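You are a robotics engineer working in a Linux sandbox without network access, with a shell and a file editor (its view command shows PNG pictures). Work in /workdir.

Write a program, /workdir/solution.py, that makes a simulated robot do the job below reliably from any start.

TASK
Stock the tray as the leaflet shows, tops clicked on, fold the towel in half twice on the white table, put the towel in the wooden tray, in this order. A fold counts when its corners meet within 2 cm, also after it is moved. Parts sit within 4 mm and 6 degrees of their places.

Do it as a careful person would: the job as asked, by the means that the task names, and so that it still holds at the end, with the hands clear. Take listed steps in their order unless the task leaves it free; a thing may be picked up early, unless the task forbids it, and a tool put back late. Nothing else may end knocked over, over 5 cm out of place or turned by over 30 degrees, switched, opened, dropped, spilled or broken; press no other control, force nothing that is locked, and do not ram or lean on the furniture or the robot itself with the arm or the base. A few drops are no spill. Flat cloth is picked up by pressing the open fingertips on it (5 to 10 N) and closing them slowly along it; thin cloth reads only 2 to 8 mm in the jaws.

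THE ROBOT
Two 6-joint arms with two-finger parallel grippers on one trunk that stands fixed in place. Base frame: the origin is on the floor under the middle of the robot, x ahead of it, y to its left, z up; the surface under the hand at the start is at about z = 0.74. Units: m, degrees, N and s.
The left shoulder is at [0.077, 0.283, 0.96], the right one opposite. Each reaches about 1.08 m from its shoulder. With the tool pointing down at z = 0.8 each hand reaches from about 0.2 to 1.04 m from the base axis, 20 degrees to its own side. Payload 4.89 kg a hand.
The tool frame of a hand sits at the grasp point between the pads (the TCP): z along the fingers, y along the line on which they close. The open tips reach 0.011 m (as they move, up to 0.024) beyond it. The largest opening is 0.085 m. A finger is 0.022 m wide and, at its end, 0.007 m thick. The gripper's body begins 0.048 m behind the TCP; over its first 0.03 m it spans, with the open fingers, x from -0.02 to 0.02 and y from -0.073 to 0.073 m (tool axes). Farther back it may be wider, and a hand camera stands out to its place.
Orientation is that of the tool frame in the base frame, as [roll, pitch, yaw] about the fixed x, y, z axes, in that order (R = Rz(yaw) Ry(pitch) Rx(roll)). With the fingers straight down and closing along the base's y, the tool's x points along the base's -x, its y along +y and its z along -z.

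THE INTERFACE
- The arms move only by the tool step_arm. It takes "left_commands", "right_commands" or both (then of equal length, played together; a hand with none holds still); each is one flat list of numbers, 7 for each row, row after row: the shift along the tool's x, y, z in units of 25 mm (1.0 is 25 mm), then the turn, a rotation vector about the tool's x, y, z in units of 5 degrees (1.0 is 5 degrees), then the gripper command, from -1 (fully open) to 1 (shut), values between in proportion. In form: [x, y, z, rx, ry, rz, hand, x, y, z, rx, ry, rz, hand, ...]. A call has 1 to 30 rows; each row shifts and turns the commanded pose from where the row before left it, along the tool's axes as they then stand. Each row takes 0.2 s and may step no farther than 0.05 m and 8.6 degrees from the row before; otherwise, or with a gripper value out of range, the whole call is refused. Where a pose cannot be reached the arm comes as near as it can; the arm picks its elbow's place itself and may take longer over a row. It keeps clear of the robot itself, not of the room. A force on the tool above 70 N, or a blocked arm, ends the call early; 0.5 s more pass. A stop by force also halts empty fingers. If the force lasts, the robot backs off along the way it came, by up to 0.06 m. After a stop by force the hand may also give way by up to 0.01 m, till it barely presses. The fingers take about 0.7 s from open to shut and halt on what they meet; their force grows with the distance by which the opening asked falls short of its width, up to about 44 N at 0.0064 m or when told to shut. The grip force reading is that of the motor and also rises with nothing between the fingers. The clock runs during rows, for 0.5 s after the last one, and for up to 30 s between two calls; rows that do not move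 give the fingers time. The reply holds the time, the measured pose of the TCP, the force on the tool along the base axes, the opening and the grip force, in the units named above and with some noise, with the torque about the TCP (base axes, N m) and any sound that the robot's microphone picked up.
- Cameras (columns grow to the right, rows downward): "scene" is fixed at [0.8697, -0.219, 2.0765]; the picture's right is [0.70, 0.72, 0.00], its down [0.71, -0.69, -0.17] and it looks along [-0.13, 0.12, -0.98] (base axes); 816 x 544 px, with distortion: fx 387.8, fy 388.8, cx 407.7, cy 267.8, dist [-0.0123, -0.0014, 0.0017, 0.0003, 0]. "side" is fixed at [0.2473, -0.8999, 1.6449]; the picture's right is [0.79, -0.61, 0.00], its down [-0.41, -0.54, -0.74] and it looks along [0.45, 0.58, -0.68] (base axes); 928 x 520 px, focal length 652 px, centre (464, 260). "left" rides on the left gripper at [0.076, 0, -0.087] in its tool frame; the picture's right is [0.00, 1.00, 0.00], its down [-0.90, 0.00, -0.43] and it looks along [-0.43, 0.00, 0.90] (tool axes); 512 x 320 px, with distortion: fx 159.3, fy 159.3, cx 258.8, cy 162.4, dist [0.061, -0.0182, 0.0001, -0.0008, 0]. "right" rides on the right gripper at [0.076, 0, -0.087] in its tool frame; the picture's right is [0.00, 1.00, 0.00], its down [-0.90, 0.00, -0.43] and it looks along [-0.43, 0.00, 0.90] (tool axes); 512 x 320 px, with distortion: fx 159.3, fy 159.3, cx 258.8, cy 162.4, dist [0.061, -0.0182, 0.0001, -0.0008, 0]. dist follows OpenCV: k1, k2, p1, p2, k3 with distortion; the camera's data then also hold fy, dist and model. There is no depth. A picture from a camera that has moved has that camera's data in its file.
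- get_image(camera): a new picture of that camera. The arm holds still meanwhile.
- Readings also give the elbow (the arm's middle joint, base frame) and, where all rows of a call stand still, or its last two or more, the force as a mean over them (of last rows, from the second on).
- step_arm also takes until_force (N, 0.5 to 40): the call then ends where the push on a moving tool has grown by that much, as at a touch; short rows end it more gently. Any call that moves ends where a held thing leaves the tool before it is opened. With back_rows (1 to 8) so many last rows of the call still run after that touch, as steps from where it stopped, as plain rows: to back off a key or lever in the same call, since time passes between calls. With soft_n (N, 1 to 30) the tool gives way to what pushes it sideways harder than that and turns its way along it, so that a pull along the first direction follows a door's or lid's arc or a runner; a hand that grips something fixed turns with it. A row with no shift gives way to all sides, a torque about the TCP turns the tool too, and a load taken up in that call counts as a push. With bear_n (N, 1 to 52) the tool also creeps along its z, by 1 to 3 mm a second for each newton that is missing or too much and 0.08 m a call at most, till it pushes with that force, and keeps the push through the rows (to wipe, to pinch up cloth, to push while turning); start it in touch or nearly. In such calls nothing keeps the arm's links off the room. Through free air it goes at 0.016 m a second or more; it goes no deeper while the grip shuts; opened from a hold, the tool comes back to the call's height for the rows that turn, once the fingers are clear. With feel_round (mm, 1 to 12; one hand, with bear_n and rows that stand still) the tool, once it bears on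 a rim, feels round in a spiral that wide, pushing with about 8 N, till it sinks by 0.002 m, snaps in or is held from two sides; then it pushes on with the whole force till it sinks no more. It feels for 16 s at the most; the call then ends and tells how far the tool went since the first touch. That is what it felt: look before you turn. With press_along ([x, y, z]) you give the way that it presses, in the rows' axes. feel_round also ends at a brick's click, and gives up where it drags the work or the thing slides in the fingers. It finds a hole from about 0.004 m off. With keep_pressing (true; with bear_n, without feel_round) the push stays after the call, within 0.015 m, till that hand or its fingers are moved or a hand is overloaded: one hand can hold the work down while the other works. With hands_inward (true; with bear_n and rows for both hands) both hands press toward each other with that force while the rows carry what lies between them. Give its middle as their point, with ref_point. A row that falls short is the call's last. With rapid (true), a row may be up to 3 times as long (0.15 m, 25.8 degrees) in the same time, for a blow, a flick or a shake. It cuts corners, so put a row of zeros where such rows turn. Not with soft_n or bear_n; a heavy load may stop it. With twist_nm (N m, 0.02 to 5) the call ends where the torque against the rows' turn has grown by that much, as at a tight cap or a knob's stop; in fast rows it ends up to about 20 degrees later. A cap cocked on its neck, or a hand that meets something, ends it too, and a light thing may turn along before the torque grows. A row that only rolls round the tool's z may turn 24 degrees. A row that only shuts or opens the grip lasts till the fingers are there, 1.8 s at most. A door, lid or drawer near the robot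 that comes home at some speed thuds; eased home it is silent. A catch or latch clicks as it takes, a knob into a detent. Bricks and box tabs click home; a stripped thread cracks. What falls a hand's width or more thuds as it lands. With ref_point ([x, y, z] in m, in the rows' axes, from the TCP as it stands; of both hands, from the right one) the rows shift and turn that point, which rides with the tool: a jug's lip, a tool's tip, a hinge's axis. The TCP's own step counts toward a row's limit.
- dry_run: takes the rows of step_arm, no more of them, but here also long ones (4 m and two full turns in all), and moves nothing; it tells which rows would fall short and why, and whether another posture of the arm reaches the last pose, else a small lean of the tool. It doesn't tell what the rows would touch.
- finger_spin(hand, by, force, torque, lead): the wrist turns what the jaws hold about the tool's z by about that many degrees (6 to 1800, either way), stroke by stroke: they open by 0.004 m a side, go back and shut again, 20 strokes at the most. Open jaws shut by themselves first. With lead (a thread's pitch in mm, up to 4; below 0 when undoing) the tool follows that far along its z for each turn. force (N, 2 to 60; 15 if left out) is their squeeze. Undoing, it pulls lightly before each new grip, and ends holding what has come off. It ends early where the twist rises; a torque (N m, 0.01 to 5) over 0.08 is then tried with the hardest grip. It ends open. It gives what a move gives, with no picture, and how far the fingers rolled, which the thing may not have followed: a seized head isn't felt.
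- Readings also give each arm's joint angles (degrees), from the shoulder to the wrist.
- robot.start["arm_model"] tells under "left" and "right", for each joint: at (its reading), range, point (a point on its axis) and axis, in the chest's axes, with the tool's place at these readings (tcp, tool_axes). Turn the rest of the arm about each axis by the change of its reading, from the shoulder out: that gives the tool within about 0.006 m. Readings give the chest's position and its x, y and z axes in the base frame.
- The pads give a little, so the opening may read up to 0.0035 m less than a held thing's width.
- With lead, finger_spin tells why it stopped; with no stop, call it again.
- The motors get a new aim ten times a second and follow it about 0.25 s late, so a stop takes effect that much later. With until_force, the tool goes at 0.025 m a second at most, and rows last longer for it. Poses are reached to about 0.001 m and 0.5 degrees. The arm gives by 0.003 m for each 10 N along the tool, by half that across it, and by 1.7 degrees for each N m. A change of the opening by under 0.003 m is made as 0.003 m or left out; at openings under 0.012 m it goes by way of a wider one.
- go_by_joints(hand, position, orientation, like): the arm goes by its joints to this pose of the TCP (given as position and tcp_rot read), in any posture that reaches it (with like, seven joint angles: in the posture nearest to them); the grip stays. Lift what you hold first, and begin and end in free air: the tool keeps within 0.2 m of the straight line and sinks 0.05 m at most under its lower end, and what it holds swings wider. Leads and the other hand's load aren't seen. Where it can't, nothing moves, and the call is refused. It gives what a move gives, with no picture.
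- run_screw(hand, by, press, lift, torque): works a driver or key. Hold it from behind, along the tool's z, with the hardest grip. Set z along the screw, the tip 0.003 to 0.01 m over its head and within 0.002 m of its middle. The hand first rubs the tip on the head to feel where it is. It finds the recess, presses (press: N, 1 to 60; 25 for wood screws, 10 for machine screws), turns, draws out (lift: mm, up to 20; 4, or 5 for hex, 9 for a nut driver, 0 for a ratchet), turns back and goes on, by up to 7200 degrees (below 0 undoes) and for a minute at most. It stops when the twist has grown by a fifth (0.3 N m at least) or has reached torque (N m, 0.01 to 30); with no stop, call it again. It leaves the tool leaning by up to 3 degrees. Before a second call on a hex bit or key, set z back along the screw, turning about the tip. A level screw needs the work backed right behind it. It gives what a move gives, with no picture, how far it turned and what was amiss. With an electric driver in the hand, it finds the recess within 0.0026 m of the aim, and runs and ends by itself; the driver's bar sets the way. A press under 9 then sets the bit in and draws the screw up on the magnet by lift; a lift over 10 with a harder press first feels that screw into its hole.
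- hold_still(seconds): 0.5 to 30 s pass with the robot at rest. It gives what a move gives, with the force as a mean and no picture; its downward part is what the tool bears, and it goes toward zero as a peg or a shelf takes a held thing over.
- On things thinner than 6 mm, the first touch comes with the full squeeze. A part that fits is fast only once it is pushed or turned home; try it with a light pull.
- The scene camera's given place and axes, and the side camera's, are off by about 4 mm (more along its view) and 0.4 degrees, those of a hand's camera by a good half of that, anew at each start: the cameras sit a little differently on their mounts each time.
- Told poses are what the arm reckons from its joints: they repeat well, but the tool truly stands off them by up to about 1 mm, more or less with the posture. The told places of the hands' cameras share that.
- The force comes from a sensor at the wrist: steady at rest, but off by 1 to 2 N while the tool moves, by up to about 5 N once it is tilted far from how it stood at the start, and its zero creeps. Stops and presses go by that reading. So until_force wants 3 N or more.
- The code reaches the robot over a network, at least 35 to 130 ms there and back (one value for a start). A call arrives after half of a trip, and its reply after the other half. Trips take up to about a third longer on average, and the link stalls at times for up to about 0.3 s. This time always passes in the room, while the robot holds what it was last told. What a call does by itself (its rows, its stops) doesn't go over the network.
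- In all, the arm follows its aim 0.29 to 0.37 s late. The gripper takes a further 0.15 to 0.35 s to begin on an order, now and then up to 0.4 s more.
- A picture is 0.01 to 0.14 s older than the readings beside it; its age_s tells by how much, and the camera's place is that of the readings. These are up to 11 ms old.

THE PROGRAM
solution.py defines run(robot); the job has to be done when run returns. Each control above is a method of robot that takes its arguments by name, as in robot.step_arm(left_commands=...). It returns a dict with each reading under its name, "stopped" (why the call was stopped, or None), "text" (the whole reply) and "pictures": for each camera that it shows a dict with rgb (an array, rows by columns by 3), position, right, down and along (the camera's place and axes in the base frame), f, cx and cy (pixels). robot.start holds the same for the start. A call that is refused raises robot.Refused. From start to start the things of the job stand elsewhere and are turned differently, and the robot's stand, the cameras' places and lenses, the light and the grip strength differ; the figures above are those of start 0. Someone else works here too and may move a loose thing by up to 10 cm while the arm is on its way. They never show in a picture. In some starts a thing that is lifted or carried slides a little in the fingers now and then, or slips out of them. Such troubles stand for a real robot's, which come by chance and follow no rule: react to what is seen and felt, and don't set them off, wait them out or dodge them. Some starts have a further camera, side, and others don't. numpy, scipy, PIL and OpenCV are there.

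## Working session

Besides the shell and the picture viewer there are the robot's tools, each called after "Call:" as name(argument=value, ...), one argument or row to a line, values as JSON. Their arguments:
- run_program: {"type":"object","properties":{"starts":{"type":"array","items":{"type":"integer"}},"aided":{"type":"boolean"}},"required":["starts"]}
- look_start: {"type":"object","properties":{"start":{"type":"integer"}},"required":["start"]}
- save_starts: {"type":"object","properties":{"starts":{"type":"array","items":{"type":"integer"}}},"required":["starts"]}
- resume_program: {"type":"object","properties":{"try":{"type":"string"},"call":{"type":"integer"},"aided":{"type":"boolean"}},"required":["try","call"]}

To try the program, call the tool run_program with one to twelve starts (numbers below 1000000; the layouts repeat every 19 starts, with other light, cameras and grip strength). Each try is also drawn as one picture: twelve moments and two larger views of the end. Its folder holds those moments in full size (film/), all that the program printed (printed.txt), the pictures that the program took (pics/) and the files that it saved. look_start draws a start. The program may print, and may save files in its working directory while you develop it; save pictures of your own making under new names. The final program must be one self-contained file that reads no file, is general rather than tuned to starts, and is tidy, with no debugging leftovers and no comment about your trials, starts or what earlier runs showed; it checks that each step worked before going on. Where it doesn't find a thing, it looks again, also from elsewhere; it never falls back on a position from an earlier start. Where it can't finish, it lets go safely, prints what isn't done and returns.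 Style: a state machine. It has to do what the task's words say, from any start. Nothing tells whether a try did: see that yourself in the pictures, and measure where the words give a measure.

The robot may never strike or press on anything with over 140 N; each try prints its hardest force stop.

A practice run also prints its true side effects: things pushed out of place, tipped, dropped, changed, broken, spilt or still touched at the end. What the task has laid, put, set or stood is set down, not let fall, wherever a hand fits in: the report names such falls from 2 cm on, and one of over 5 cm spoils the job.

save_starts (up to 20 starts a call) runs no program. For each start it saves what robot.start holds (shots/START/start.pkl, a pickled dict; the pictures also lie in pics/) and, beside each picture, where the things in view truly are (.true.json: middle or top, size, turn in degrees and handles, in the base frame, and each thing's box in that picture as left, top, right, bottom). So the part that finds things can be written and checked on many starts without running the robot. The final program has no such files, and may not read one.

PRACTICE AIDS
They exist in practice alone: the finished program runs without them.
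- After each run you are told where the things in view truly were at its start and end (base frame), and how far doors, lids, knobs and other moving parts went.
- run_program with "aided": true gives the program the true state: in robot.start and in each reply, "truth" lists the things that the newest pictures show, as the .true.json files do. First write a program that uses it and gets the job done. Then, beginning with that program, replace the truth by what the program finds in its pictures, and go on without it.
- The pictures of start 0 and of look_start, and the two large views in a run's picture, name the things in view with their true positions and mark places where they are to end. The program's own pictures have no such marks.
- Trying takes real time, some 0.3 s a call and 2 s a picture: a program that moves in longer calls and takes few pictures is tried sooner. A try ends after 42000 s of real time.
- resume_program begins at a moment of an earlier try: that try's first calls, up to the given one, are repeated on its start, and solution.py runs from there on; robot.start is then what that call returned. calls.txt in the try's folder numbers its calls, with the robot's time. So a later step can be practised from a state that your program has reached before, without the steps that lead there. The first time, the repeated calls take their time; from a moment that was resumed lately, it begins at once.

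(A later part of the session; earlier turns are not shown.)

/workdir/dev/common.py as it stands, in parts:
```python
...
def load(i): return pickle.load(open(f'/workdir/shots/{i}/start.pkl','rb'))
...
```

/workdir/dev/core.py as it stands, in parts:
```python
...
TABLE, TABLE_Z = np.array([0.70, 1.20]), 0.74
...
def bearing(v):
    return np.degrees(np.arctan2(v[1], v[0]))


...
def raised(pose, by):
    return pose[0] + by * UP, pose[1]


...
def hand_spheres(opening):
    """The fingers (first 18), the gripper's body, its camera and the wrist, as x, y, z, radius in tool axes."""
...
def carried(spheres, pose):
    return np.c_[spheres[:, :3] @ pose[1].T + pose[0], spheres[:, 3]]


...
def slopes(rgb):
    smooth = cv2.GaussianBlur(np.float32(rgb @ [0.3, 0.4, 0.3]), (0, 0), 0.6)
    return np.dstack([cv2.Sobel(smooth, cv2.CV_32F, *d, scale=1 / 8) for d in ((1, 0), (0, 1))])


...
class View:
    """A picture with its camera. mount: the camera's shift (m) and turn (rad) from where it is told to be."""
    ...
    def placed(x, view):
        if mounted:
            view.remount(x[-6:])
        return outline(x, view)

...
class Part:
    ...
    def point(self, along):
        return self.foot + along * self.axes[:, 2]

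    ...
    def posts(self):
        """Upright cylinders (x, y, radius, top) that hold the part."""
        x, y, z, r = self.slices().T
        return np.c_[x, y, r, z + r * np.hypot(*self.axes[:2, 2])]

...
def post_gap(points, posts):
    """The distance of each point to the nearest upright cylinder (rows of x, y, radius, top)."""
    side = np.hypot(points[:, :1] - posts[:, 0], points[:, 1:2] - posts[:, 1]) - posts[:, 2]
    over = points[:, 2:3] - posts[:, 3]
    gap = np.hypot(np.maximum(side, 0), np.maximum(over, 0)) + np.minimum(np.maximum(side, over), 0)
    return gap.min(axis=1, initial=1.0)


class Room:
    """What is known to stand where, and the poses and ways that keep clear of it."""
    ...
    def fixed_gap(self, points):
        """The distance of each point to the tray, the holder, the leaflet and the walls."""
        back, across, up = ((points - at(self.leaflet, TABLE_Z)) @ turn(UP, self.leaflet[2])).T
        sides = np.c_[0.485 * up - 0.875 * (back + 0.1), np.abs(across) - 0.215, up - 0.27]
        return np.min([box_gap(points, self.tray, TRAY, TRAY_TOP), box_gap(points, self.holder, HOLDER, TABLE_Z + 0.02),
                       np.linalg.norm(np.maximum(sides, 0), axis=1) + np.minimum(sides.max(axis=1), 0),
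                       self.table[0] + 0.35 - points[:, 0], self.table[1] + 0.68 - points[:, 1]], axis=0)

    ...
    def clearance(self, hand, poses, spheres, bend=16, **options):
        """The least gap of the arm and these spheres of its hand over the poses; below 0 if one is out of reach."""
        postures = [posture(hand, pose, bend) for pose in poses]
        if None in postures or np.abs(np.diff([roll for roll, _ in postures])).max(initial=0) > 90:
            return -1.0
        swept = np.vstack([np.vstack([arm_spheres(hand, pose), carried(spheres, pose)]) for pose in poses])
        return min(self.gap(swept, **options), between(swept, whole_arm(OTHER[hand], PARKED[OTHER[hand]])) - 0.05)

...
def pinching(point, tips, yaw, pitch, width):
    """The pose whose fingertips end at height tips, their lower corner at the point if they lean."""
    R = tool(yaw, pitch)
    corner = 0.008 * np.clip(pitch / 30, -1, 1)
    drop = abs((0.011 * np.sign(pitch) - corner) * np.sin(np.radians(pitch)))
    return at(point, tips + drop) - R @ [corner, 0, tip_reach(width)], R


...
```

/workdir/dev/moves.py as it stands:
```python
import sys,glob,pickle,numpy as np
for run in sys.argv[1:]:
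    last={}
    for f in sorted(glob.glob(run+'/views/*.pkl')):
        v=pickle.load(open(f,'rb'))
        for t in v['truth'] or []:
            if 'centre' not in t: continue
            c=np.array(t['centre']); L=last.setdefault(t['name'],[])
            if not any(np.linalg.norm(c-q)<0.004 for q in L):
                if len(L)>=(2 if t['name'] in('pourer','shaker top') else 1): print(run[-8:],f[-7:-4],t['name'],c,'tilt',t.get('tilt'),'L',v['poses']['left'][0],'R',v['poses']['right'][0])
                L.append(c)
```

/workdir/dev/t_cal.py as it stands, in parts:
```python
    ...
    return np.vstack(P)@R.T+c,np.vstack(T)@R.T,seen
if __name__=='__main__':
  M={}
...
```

```bash
cd /workdir && cat > dev/pv.py <<'EOF'
"""pv.py run:viewnumber ... -> view/out.png montage of stored views"""
import sys,pickle,cv2,numpy as np
def get(run,k): return pickle.load(open(f'/workdir/runs/{run}/views/{int(k):03d}.pkl','rb'))
def mont(ims,labels,cols,scale=1,out='/workdir/view/out.png'):
    h=max(i.shape[0] for i in ims); w=max(i.shape[1] for i in ims); rows=(len(ims)+cols-1)//cols
    M=np.zeros((rows*h,cols*w,3),np.uint8)
    for n,(i,l) in enumerate(zip(ims,labels)):
        i=np.ascontiguousarray(i).copy(); cv2.putText(i,str(l),(3,14),0,0.5,(0,255,255),1); r,c=divmod(n,cols); M[r*h:r*h+i.shape[0],c*w:c*w+i.shape[1]]=i
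    if scale!=1: M=cv2.resize(M,None,fx=scale,fy=scale,interpolation=cv2.INTER_CUBIC if scale>1 else cv2.INTER_AREA)
    cv2.imwrite(out,M[...,::-1])
if __name__=='__main__':
    cols=int(sys.argv[1]); ims=[];ls=[]
    for a in sys.argv[2:]:
        run,ks=a.split(':')
        for k in ks.split(','):
            v=get(run,k); im=v['rgb']; ims.append(im[:230] if v['camera'] in('left','right') else cv2.resize(im,(512,int(512*im.shape[0]/im.shape[1])))); ls.append(f'{run[4:]} {k} {v["camera"]}')
    mont(ims,ls,cols)
EOF
grep -n "salt" runs/007_start7/log.txt | cut -c1-200 | sed -n 2,14p; grep -B1 "examine" runs/007_start7/log.txt | grep -B1 salt | grep view; for s in 1 12 4 5 7; do echo == $s; python dev/moves.py runs/007_start$s | awk '{print $2,$3,$4,$5,$6,$7,$8,$9,$10,$11}' | grep -v "tilt 0" | head -12; done; for s in 3 6 9 14; do echo == $s;  grep -B2 -m3 "TROUBLE in \(pick\|fetch\)" runs/007_start$s/log.txt | cut -c1-160; done
```

```text
32:[94|41|c27]   examine left salt False [701.7, 265.7, 740.0] dir 0 score 0.09 err [22.7, 166.7, 0.0] tilt 0
35:[100|43|c29]   examine left salt False [812.1, -68.7, 740.0] dir 0 score 0.07 err [133.1, -167.7, 0.0] tilt 0
38:[106|47|c31]   examine left salt False [744.3, 464.5, 740.0] dir 0 score 0.07 err [65.3, 365.5, 0.0] tilt 0
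198:[499|240|c137]   examine left salt True [677.6, 98.7, 740.0] dir 0 score 0.28 err [-1.4, -0.3, 0.0] tilt 0
199:[499|240|c137]   inventory [('pepper', [923.5, 234.0], 0.85), ('top', [747.5, 265.4], 0.65), ('top', [915.5, 335.9], 0.65), ('salt', [677.6, 98.7], 0.28), ('pourer', [844.4, 202.9], 0.57)] tray [ 
240:[612|288|c163] STATE choose [('salt', 2)]
241:[612|288|c163] STATE pick [('salt', 2)]
245:[624|295|c166]   examine right salt True [678.2, 98.5, 740.0] dir 0 score 0.27 err [-0.8, -0.5, 0.0] tilt 0
250:[649|301|c170]   in_hand salt d [13.2, 0.0, -12.9] tilt 11.7 score 0.21 held err [0.2, 0.4, 0.0] tilt 0 seen err [6.3, -3.1, 12.3] tilt 0
251:[649|301|c170] STATE fit [('salt', 2)]
254:[705|307|c172]   in_hand salt d [8.1, 0.0, -4.1] tilt -6.3 score 0.23 held err [0.3, 0.2, -0.6] tilt 1 seen err [0.3, -11.2, 3.3] tilt 1
259:[765|313|c175] STATE check [('salt', 2)]
263:[794|316|c178]   examine right salt True [869.5, -399.9, 746.0] dir 0 score 0.66 err [-0.5, -0.9, 0.0] tilt 0
[91|39|c25]     view 15 left
[94|41|c27]     view 16 left
[100|43|c29]     view 17 left
[106|47|c31]     view 18 left
[499|240|c137]     view 48 left
[624|295|c166]     view 55 right
[794|316|c178]     view 58 right
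== 1
030 pourer [ 0.627 -0.051 0.77 ] tilt 94 L
031 pourer [ 0.626 -0.05 0.75 ] tilt 94 L
033 pourer [ 0.82 -0.166 0.893] tilt 2 L [0.3584
036 pourer [ 0.627 -0.047 0.771] tilt 94 L [
039 pourer [ 0.821 -0.232 0.892] tilt 2 L [0.3609
045 salt shaker [ 0.822 -0.297 0.814] tilt 1 L
063 shaker top [0.804 0.366 0.749] tilt 180 L [0.7011
== 12
018 oil cruet [0.649 0.041 0.762] tilt 91 L [0.5831
018 towel [ 0.649 -0.044 0.756] tilt None L [0.5831
== 4
030 pourer [ 0.489 -0.092 0.769] tilt 94 L [
031 pourer [ 0.489 -0.093 0.75 ] tilt 94 L
033 pourer [ 0.719 -0.215 0.893] tilt 1 L [0.3596
036 pourer [ 0.464 -0.112 0.751] tilt 94 L [0.5638
045 pourer [ 0.721 -0.283 0.891] tilt 1 L [0.3605
072 shaker top [ 0.722 -0.413 0.832] tilt 1 L
== 5
045 pourer [0.619 0.325 0.751] tilt 94 L [0.6847 0.4903
056 pourer [ 0.606 -0.05 0.77 ] tilt 94 L
057 pourer [ 0.607 -0.05 0.75 ] tilt 94 L
059 pourer [ 0.674 -0.039 0.751] tilt 94 L [0.6843
083 pepper shaker [ 0.82 -0.365 0.812] tilt 1 L
== 7
035 pourer [ 0.661 -0.15 0.772] tilt 94 L [
036 pourer [ 0.661 -0.149 0.75 ] tilt 94 L
038 pourer [ 0.871 -0.266 0.892] tilt 1 L [0.3571
041 pourer [0.853 0.178 0.751] tilt 94 L [0.7346 0.3889
054 pourer [ 0.87 -0.333 0.891] tilt 2 L [0.3573
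057 vinegar cruet [ 0.874 -0.338 0.799] tilt 10 L
057 salt shaker [ 0.872 -0.398 0.811] tilt 1 L
057 pourer [ 0.878 -0.349 0.864] tilt 10 L [0.3572
057 towel [ 0.833 -0.285 0.795] tilt None L [0.3572
058 towel [ 0.834 -0.266 0.793] tilt None L [0.3574
061 towel [ 0.829 -0.274 0.785] tilt None L [
064 pepper shaker [ 0.87 -0.464 0.808] tilt 1 L
== 3
[771|346|c181]     step_arm 1  R [669.2, -196.4, 793.3] F[0.4, 0.3, 0.0] w0.0 
[773|348|c182]     step_arm 1  R [669.2, -196.4, 793.3] F[0.4, 0.2, -0.2] w58.1 
[773|349|c182] TROUBLE in pick the pepper is not in the jaws
== 6
[516|235|c132]     view 40 left
[516|235|c132]   examine left salt False [575.7, 487.2, 740.0] dir 0 score 0.40 err [-33.3, -45.8, 0.0] tilt 0
[516|235|c132] TROUBLE in fetch the salt is not where it was
--
[743|334|c189]     view 58 right
[743|334|c189]   examine right pepper False [605.5, -90.9, 740.0] dir 135 score 0.00 err [0.4, 0.2, 0.0] tilt 0
[743|334|c189] TROUBLE in pick the pepper is not where it was
--
[794|363|c207]     view 66 right
[794|363|c207]   examine right pepper False [604.6, -89.9, 740.0] dir 0 score 0.81 err [-0.4, 1.1, 0.0] tilt 0
[794|363|c207] TROUBLE in pick the pepper is not where it was
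== 9
[462|221|c121]     view 38 right
[462|221|c121]   examine right pourer False [599.2, -155.9, 752.1] dir 71 score 0.00 err [29.5, -11.4, -0.8] tilt 94
[462|221|c121] TROUBLE in pick the pourer is not where it was
--
[763|361|c197]     view 60 right
[763|361|c197]   examine right pepper False [604.4, -140.8, 740.0] dir -165 score 0.00 err [0.2, 0.2, 0.0] tilt 0
[763|361|c197] TROUBLE in pick the pepper is not where it was
--
[815|388|c215]     view 68 right
[815|388|c215]   examine right pepper False [603.8, -139.4, 740.0] dir 0 score 0.79 err [-0.2, 1.6, 0.0] tilt 0
[815|388|c215] TROUBLE in pick the pepper is not where it was
== 14
[853|385|c206]     view 58 left
[853|385|c206]   examine left top False [758.4, 402.3, 740.0] dir 0 score 0.47 err [-45.6, 29.3, 0.5] tilt 0
[853|385|c206] TROUBLE in fetch the top is not where it was
```

```bash
cd /workdir && grep -B8 -m1 "pepper is not in" runs/007_start3/log.txt | cut -c1-150; python dev/pv.py 3 007_start7:48,55,56 007_start6:58,66 007_start9:60,38 007_start12:20,21,22 007_start1:63,64
```

```text
[752|334|c176]     step_arm 18  L [358.8, 439.7, 1149.4] F[-0.7, -1.6, 0.0] w57.5 
[758|338|c177]     step_arm 14  R [684.9, -116.7, 845.5] F[-0.5, -0.1, 0.4] w60.9 
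[759|342|c178]     view 50 right
[759|342|c178]   examine right pepper True [669.4, -195.7, 740.0] dir 0 score 0.61 err [0.4, 0.3, -0.0] tilt 0
[762|342|c179]     step_arm 3  R [670.1, -196.5, 839.9] F[0.0, 0.5, 0.4] w57.5 
[767|343|c180]     step_arm 11 {'until_force': 6} R [669.1, -196.3, 793.3] F[0.1, 0.8, -0.1] w57.5 
[771|346|c181]     step_arm 1  R [669.2, -196.4, 793.3] F[0.4, 0.3, 0.0] w0.0 
[773|348|c182]     step_arm 1  R [669.2, -196.4, 793.3] F[0.4, 0.2, -0.2] w58.1 
[773|349|c182] TROUBLE in pick the pepper is not in the jaws
```

View /workdir/view/out.png

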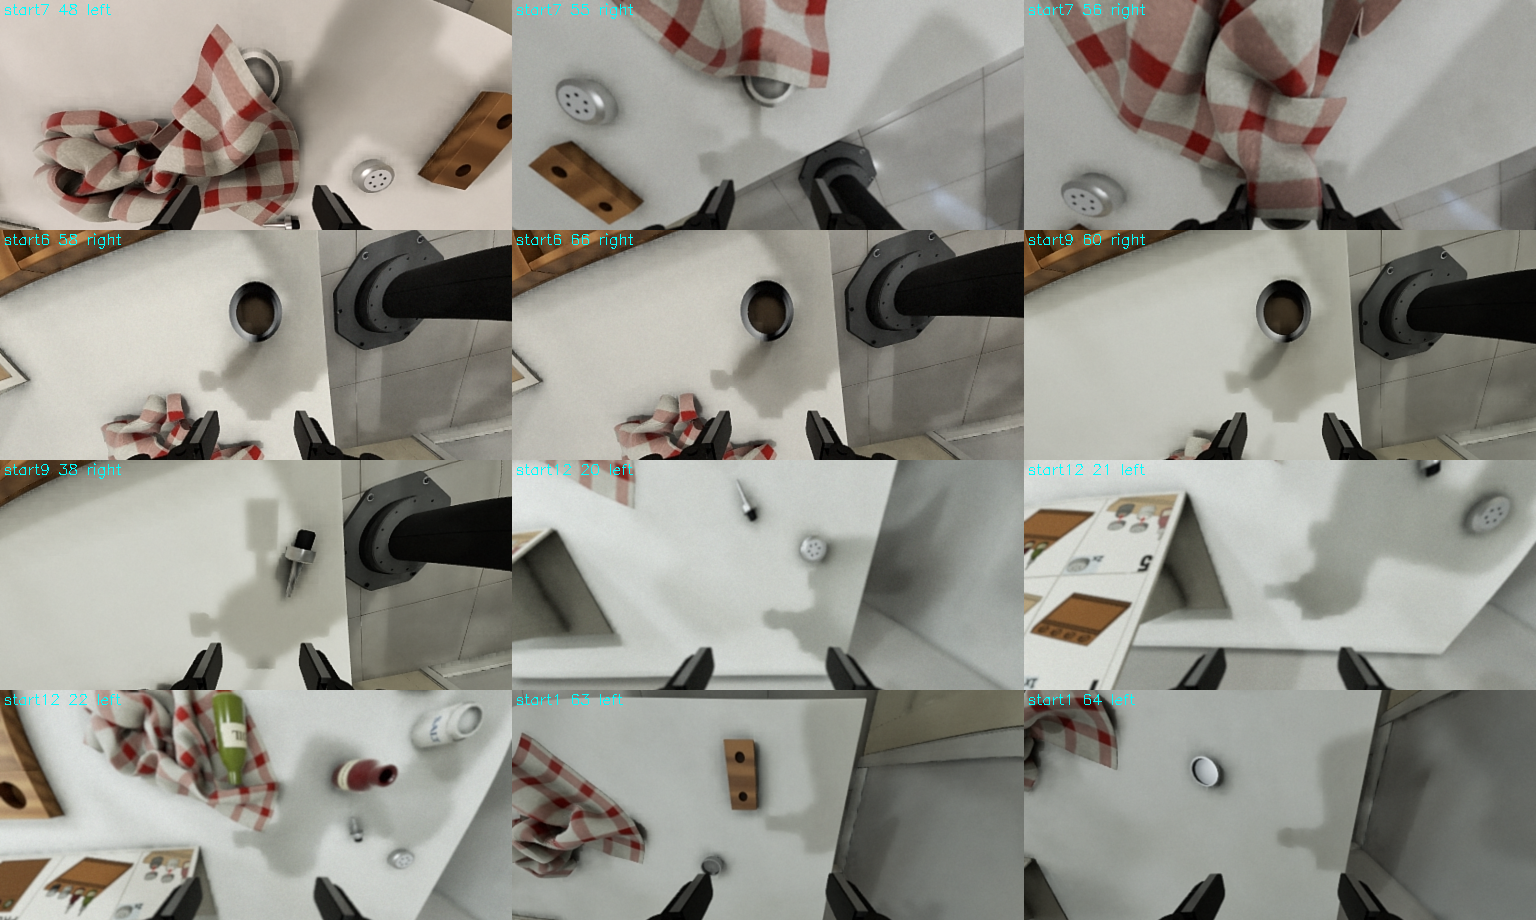

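```bash
cd /workdir && grep -B4 -m1 "no clear way" runs/007_start5/log.txt | cut -c1-260; grep -B4 -m1 "did not get" runs/007_start8/log.txt | cut -c1-330; grep -h "out of reach" runs/007_*/log.txt | cut -c1-260 | head; cat > dev/ld.py <<'EOF'
import sys,pickle,glob,time; sys.path.insert(0,'/workdir/dev')
from core import *
import core
def state(f):
    d=pickle.load(open(f,'rb')); room=Room(None,None,None,None); room.__dict__.update(d['room']); room.loose=[Part(**p) for p in room.loose]; room.placed={k:Part(**p) for k,p in room.placed.items()}
    class J(Job):
        def __init__(s): s.room=room; s.mount=d['mount']; s.steps=d['steps']
    return J()
def states(run): return sorted(glob.glob(f'/workdir/runs/{run}/state_*.pkl'),key=lambda f:int(f.split('_')[-1][:-4]))
def view(run,k):
    d=pickle.load(open(f'/workdir/runs/{run}/views/{int(k):03d}.pkl','rb')); v=View.__new__(View); v.__dict__.update(d)
    v.rgb=v.rgb.astype(np.float32); v.free=v.free.astype(np.float32); v.slopes=slopes(v.rgb); return v
EOF
python - <<'EOF'
import sys; sys.path.insert(0,'/workdir/dev')
from ld import *
j=state(states('007_start10')[-1]); r=j.room; print(r.holder,[(p.name,p.foot.round(3),round(bearing(p.axes[:,2]))) for p in r.loose])
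p=min([p for p in r.loose if p.name=='pourer'],key=lambda p:p.foot[1])
pose=pinching(p.point(0.0165),TABLE_Z+.002,bearing(p.axes[:,2]),0,.022); s=carried(hand_spheres(.04),pose)
print((r.fixed_gap(s[:,:3])-s[:,3]).min(), r.clearance('left',[pose,raised(pose,.1)],hand_spheres(.04),target=p,towel=False))
for q in r.loose: print(q.name,(post_gap(s[:,:3],q.posts())-s[:,3]).min())
EOF
```

```text
[101|44|c27]   examine left pourer True [624.8, 568.1, 752.1] dir -109 score 0.58 err [0.4, -1.4, 0.3] tilt 94
[101|44|c27]   inventory [('oil', [768.6, 566.0], 0.71), ('vinegar', [588.4, 376.3], 0.59), ('pepper', [830.4, 359.1], 0.8), ('top', [717.1, 346.9], 0.44), ('top', [927.8, 444.6], 0.74), ('salt', [1023.8, 258.4], 0.47), ('pourer', [612.7, 229.3], 0.53), ('pour
[101|44|c27] STATE choose [('oil', 0)]
[101|44|c27] STATE fetch [('oil', 0)]
[102|44|c27] TROUBLE in examine no clear way for the left hand
[412|192|c111]     view 35 left
[412|192|c111]   in_hand pourer d [6.3, 0.0, -7.9] tilt -16.0 score 0.25 held err [-0.3, 0.2, 0.3] tilt 94 seen err [-6.7, 2.4, 15.5] tilt 94
[412|192|c111] STATE hand_over [('pourer', 1)]
[420|192|c112]     step_arm 12  R [371.3, -499.3, 1145.3] F[0.2, 0.5, 0.0] w24.0 
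[420|196|c112] TROUBLE in hand_over a hand did not get where it should (None)
[0.58505793 0.34207239 0.        ] [('pepper', array([0.735, 0.32 , 0.74 ]), 0), ('top', array([0.555, 0.465, 0.74 ]), 0), ('top', array([0.82 , 0.434, 0.74 ]), 0), ('salt', array([0.862, 0.316, 0.74 ]), 0), ('pourer', array([0.668, 0.347, 0.752]), -110), ('pourer', array([0.717, 0.426, 0.752]), -20)]
-0.0018302794403741813 -0.0018302794403741813
pepper 0.004654025033392482
top 0.11435872946750779
top 0.1303373825744515
salt 0.12183424323349377
pourer 0.007814252891631183
pourer 0.07758822764129703
```

```bash
cd /workdir && ls runs/004_start0 runs/004_start0/pics | head -60 | tr '\n' ' '; tail -5 runs/004_start0/calls.txt; tail -12 runs/004_start0/log.txt | cut -c1-250; ls runs/003_start3/pics | tr '\n' ' '
```

```text
runs/004_start0: calls.txt film film.png log.txt pics printed.txt solution.py  runs/004_start0/pics: 000_left.json 000_left.png 000_right.json 000_right.png 000_scene.json 000_scene.png 000_side.json 000_side.png 030_scene.json 030_scene.png 031_side.json 031_side.png 034_scene.json 034_scene.png 036_right.json 036_right.png 037_side.json 037_side.png 044_right.json 044_right.png 050_scene.json 050_scene.png 051_side.json 051_side.png 053_scene.json 053_scene.png 055_left.json 055_left.png 056_side.json 056_side.png 063_left.json 063_left.png 066_scene.json 066_scene.png 067_side.json 067_side.png 069_scene.json 069_scene.png 070_side.json 070_side.png 071_left.json 071_left.png 072_right.json 072_right.png 54 104.6 s step_arm
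55 104.7 s get_image
56 104.8 s get_image
57 104.9 s get_image
58 105.0 s get_image
[427] 86.1 laid r p [0.5437, -0.1392, 0.9466] F [-0.1, 1.4, 2.5] w 0.002 g 43.9
[429]    corners [[0.536, -0.142, 0.929], [0.556, -0.057, 0.741], [0.565, 0.232, 0.741], [0.587, 0.091, 0.741]] open 0.32 top 0.948
[458] 91.6 touch l p [0.5675, 0.2126, 0.7666] F [-0.3, 0.7, 1.2] w 0.0299 g 0.0
[486] 95.8 pinch l p [0.5675, 0.2125, 0.7668] F [0.1, 0.0, 5.0] w 0.002 g 44.3
[493] 96.9 lifted l p [0.567, 0.2127, 0.8246] F [0.0, 0.0, -0.4] w 0.002 g 43.9
[494]    corners [[0.535, -0.142, 0.929], [0.555, -0.058, 0.741], [0.554, 0.245, 0.791], [0.586, 0.09, 0.741]] open 0.29 top 0.948
[511] 99.6 diag l p [0.405, 0.3041, 1.0782] F [-0.4, 0.4, 0.2] w 0.002 g 44.0
[511] 99.6 diag r p [0.4034, -0.0823, 1.078] F [0.9, 1.1, 0.6] w 0.002 g 43.7
[520]    corners [[0.392, -0.083, 1.062], [0.444, 0.021, 0.839], [0.384, 0.3, 1.033], [0.452, 0.227, 0.831]] open 0.15 top 1.076
[548] 104.6 diag laid l p [0.6839, 0.3041, 0.7869] F [-1.2, 0.6, 0.7] w 0.002 g 43.5
[548] 104.6 diag laid r p [0.6844, -0.0836, 0.7879] F [-0.4, 1.2, 1.9] w 0.002 g 44.3
[549]    corners [[0.674, -0.084, 0.771], [0.526, 0.019, 0.741], [0.662, 0.313, 0.743], [0.512, 0.224, 0.746]] open 0.56 top 0.788
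000_left.json 000_left.png 000_right.json 000_right.png 000_scene.json 000_scene.png 000_side.json 000_side.png 003_right.json 003_right.png 009_right.json 009_right.png 011_right.json 011_right.png 015_side.json 015_side.png 016_scene.json 016_scene.png 018_left.json 018_left.png 020_left.json 020_left.png 
```

View /workdir/runs/004_start0/film.png

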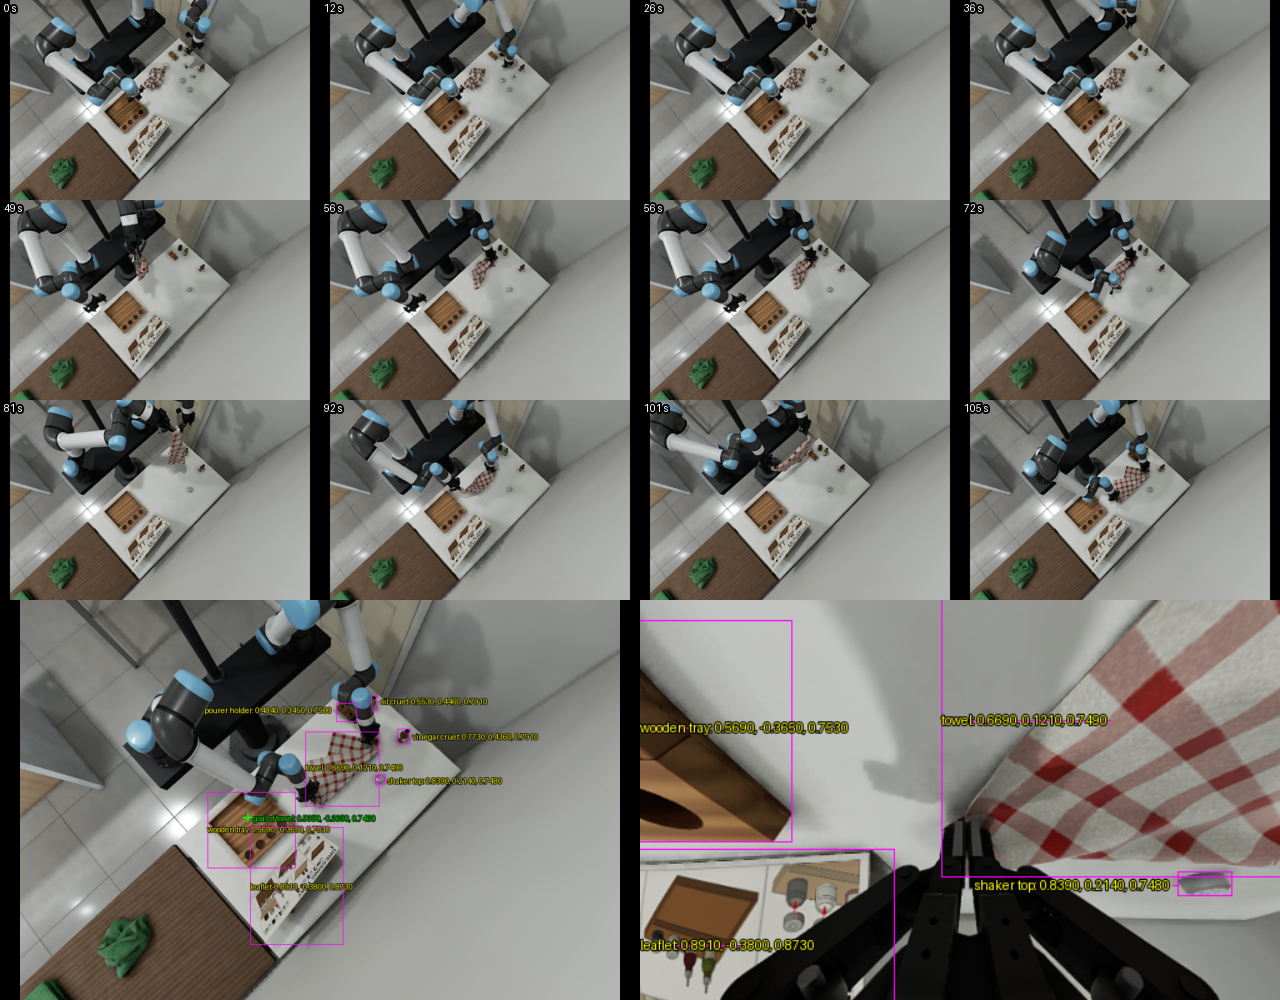

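```bash
cd /workdir && python - <<'EOF'
import sys; sys.path.insert(0,'dev')
import cv2,pv
fs=['004_start0/pics/070_side','004_start0/pics/071_left','004_start0/pics/051_side','003_start3/pics/018_left','003_start3/pics/020_left','003_start3/pics/015_side','003_start5/pics/018_left','003_start13/pics/018_left','004_start0/pics/067_side']
ims=[]
for f in fs:
    im=cv2.imread(f'runs/{f}.png')[...,::-1]
    if 'side' in f: im=im[0:320,30:542]
    ims.append(im)
pv.mont(ims,fs,3)
EOF
```

```text
(no output)
```

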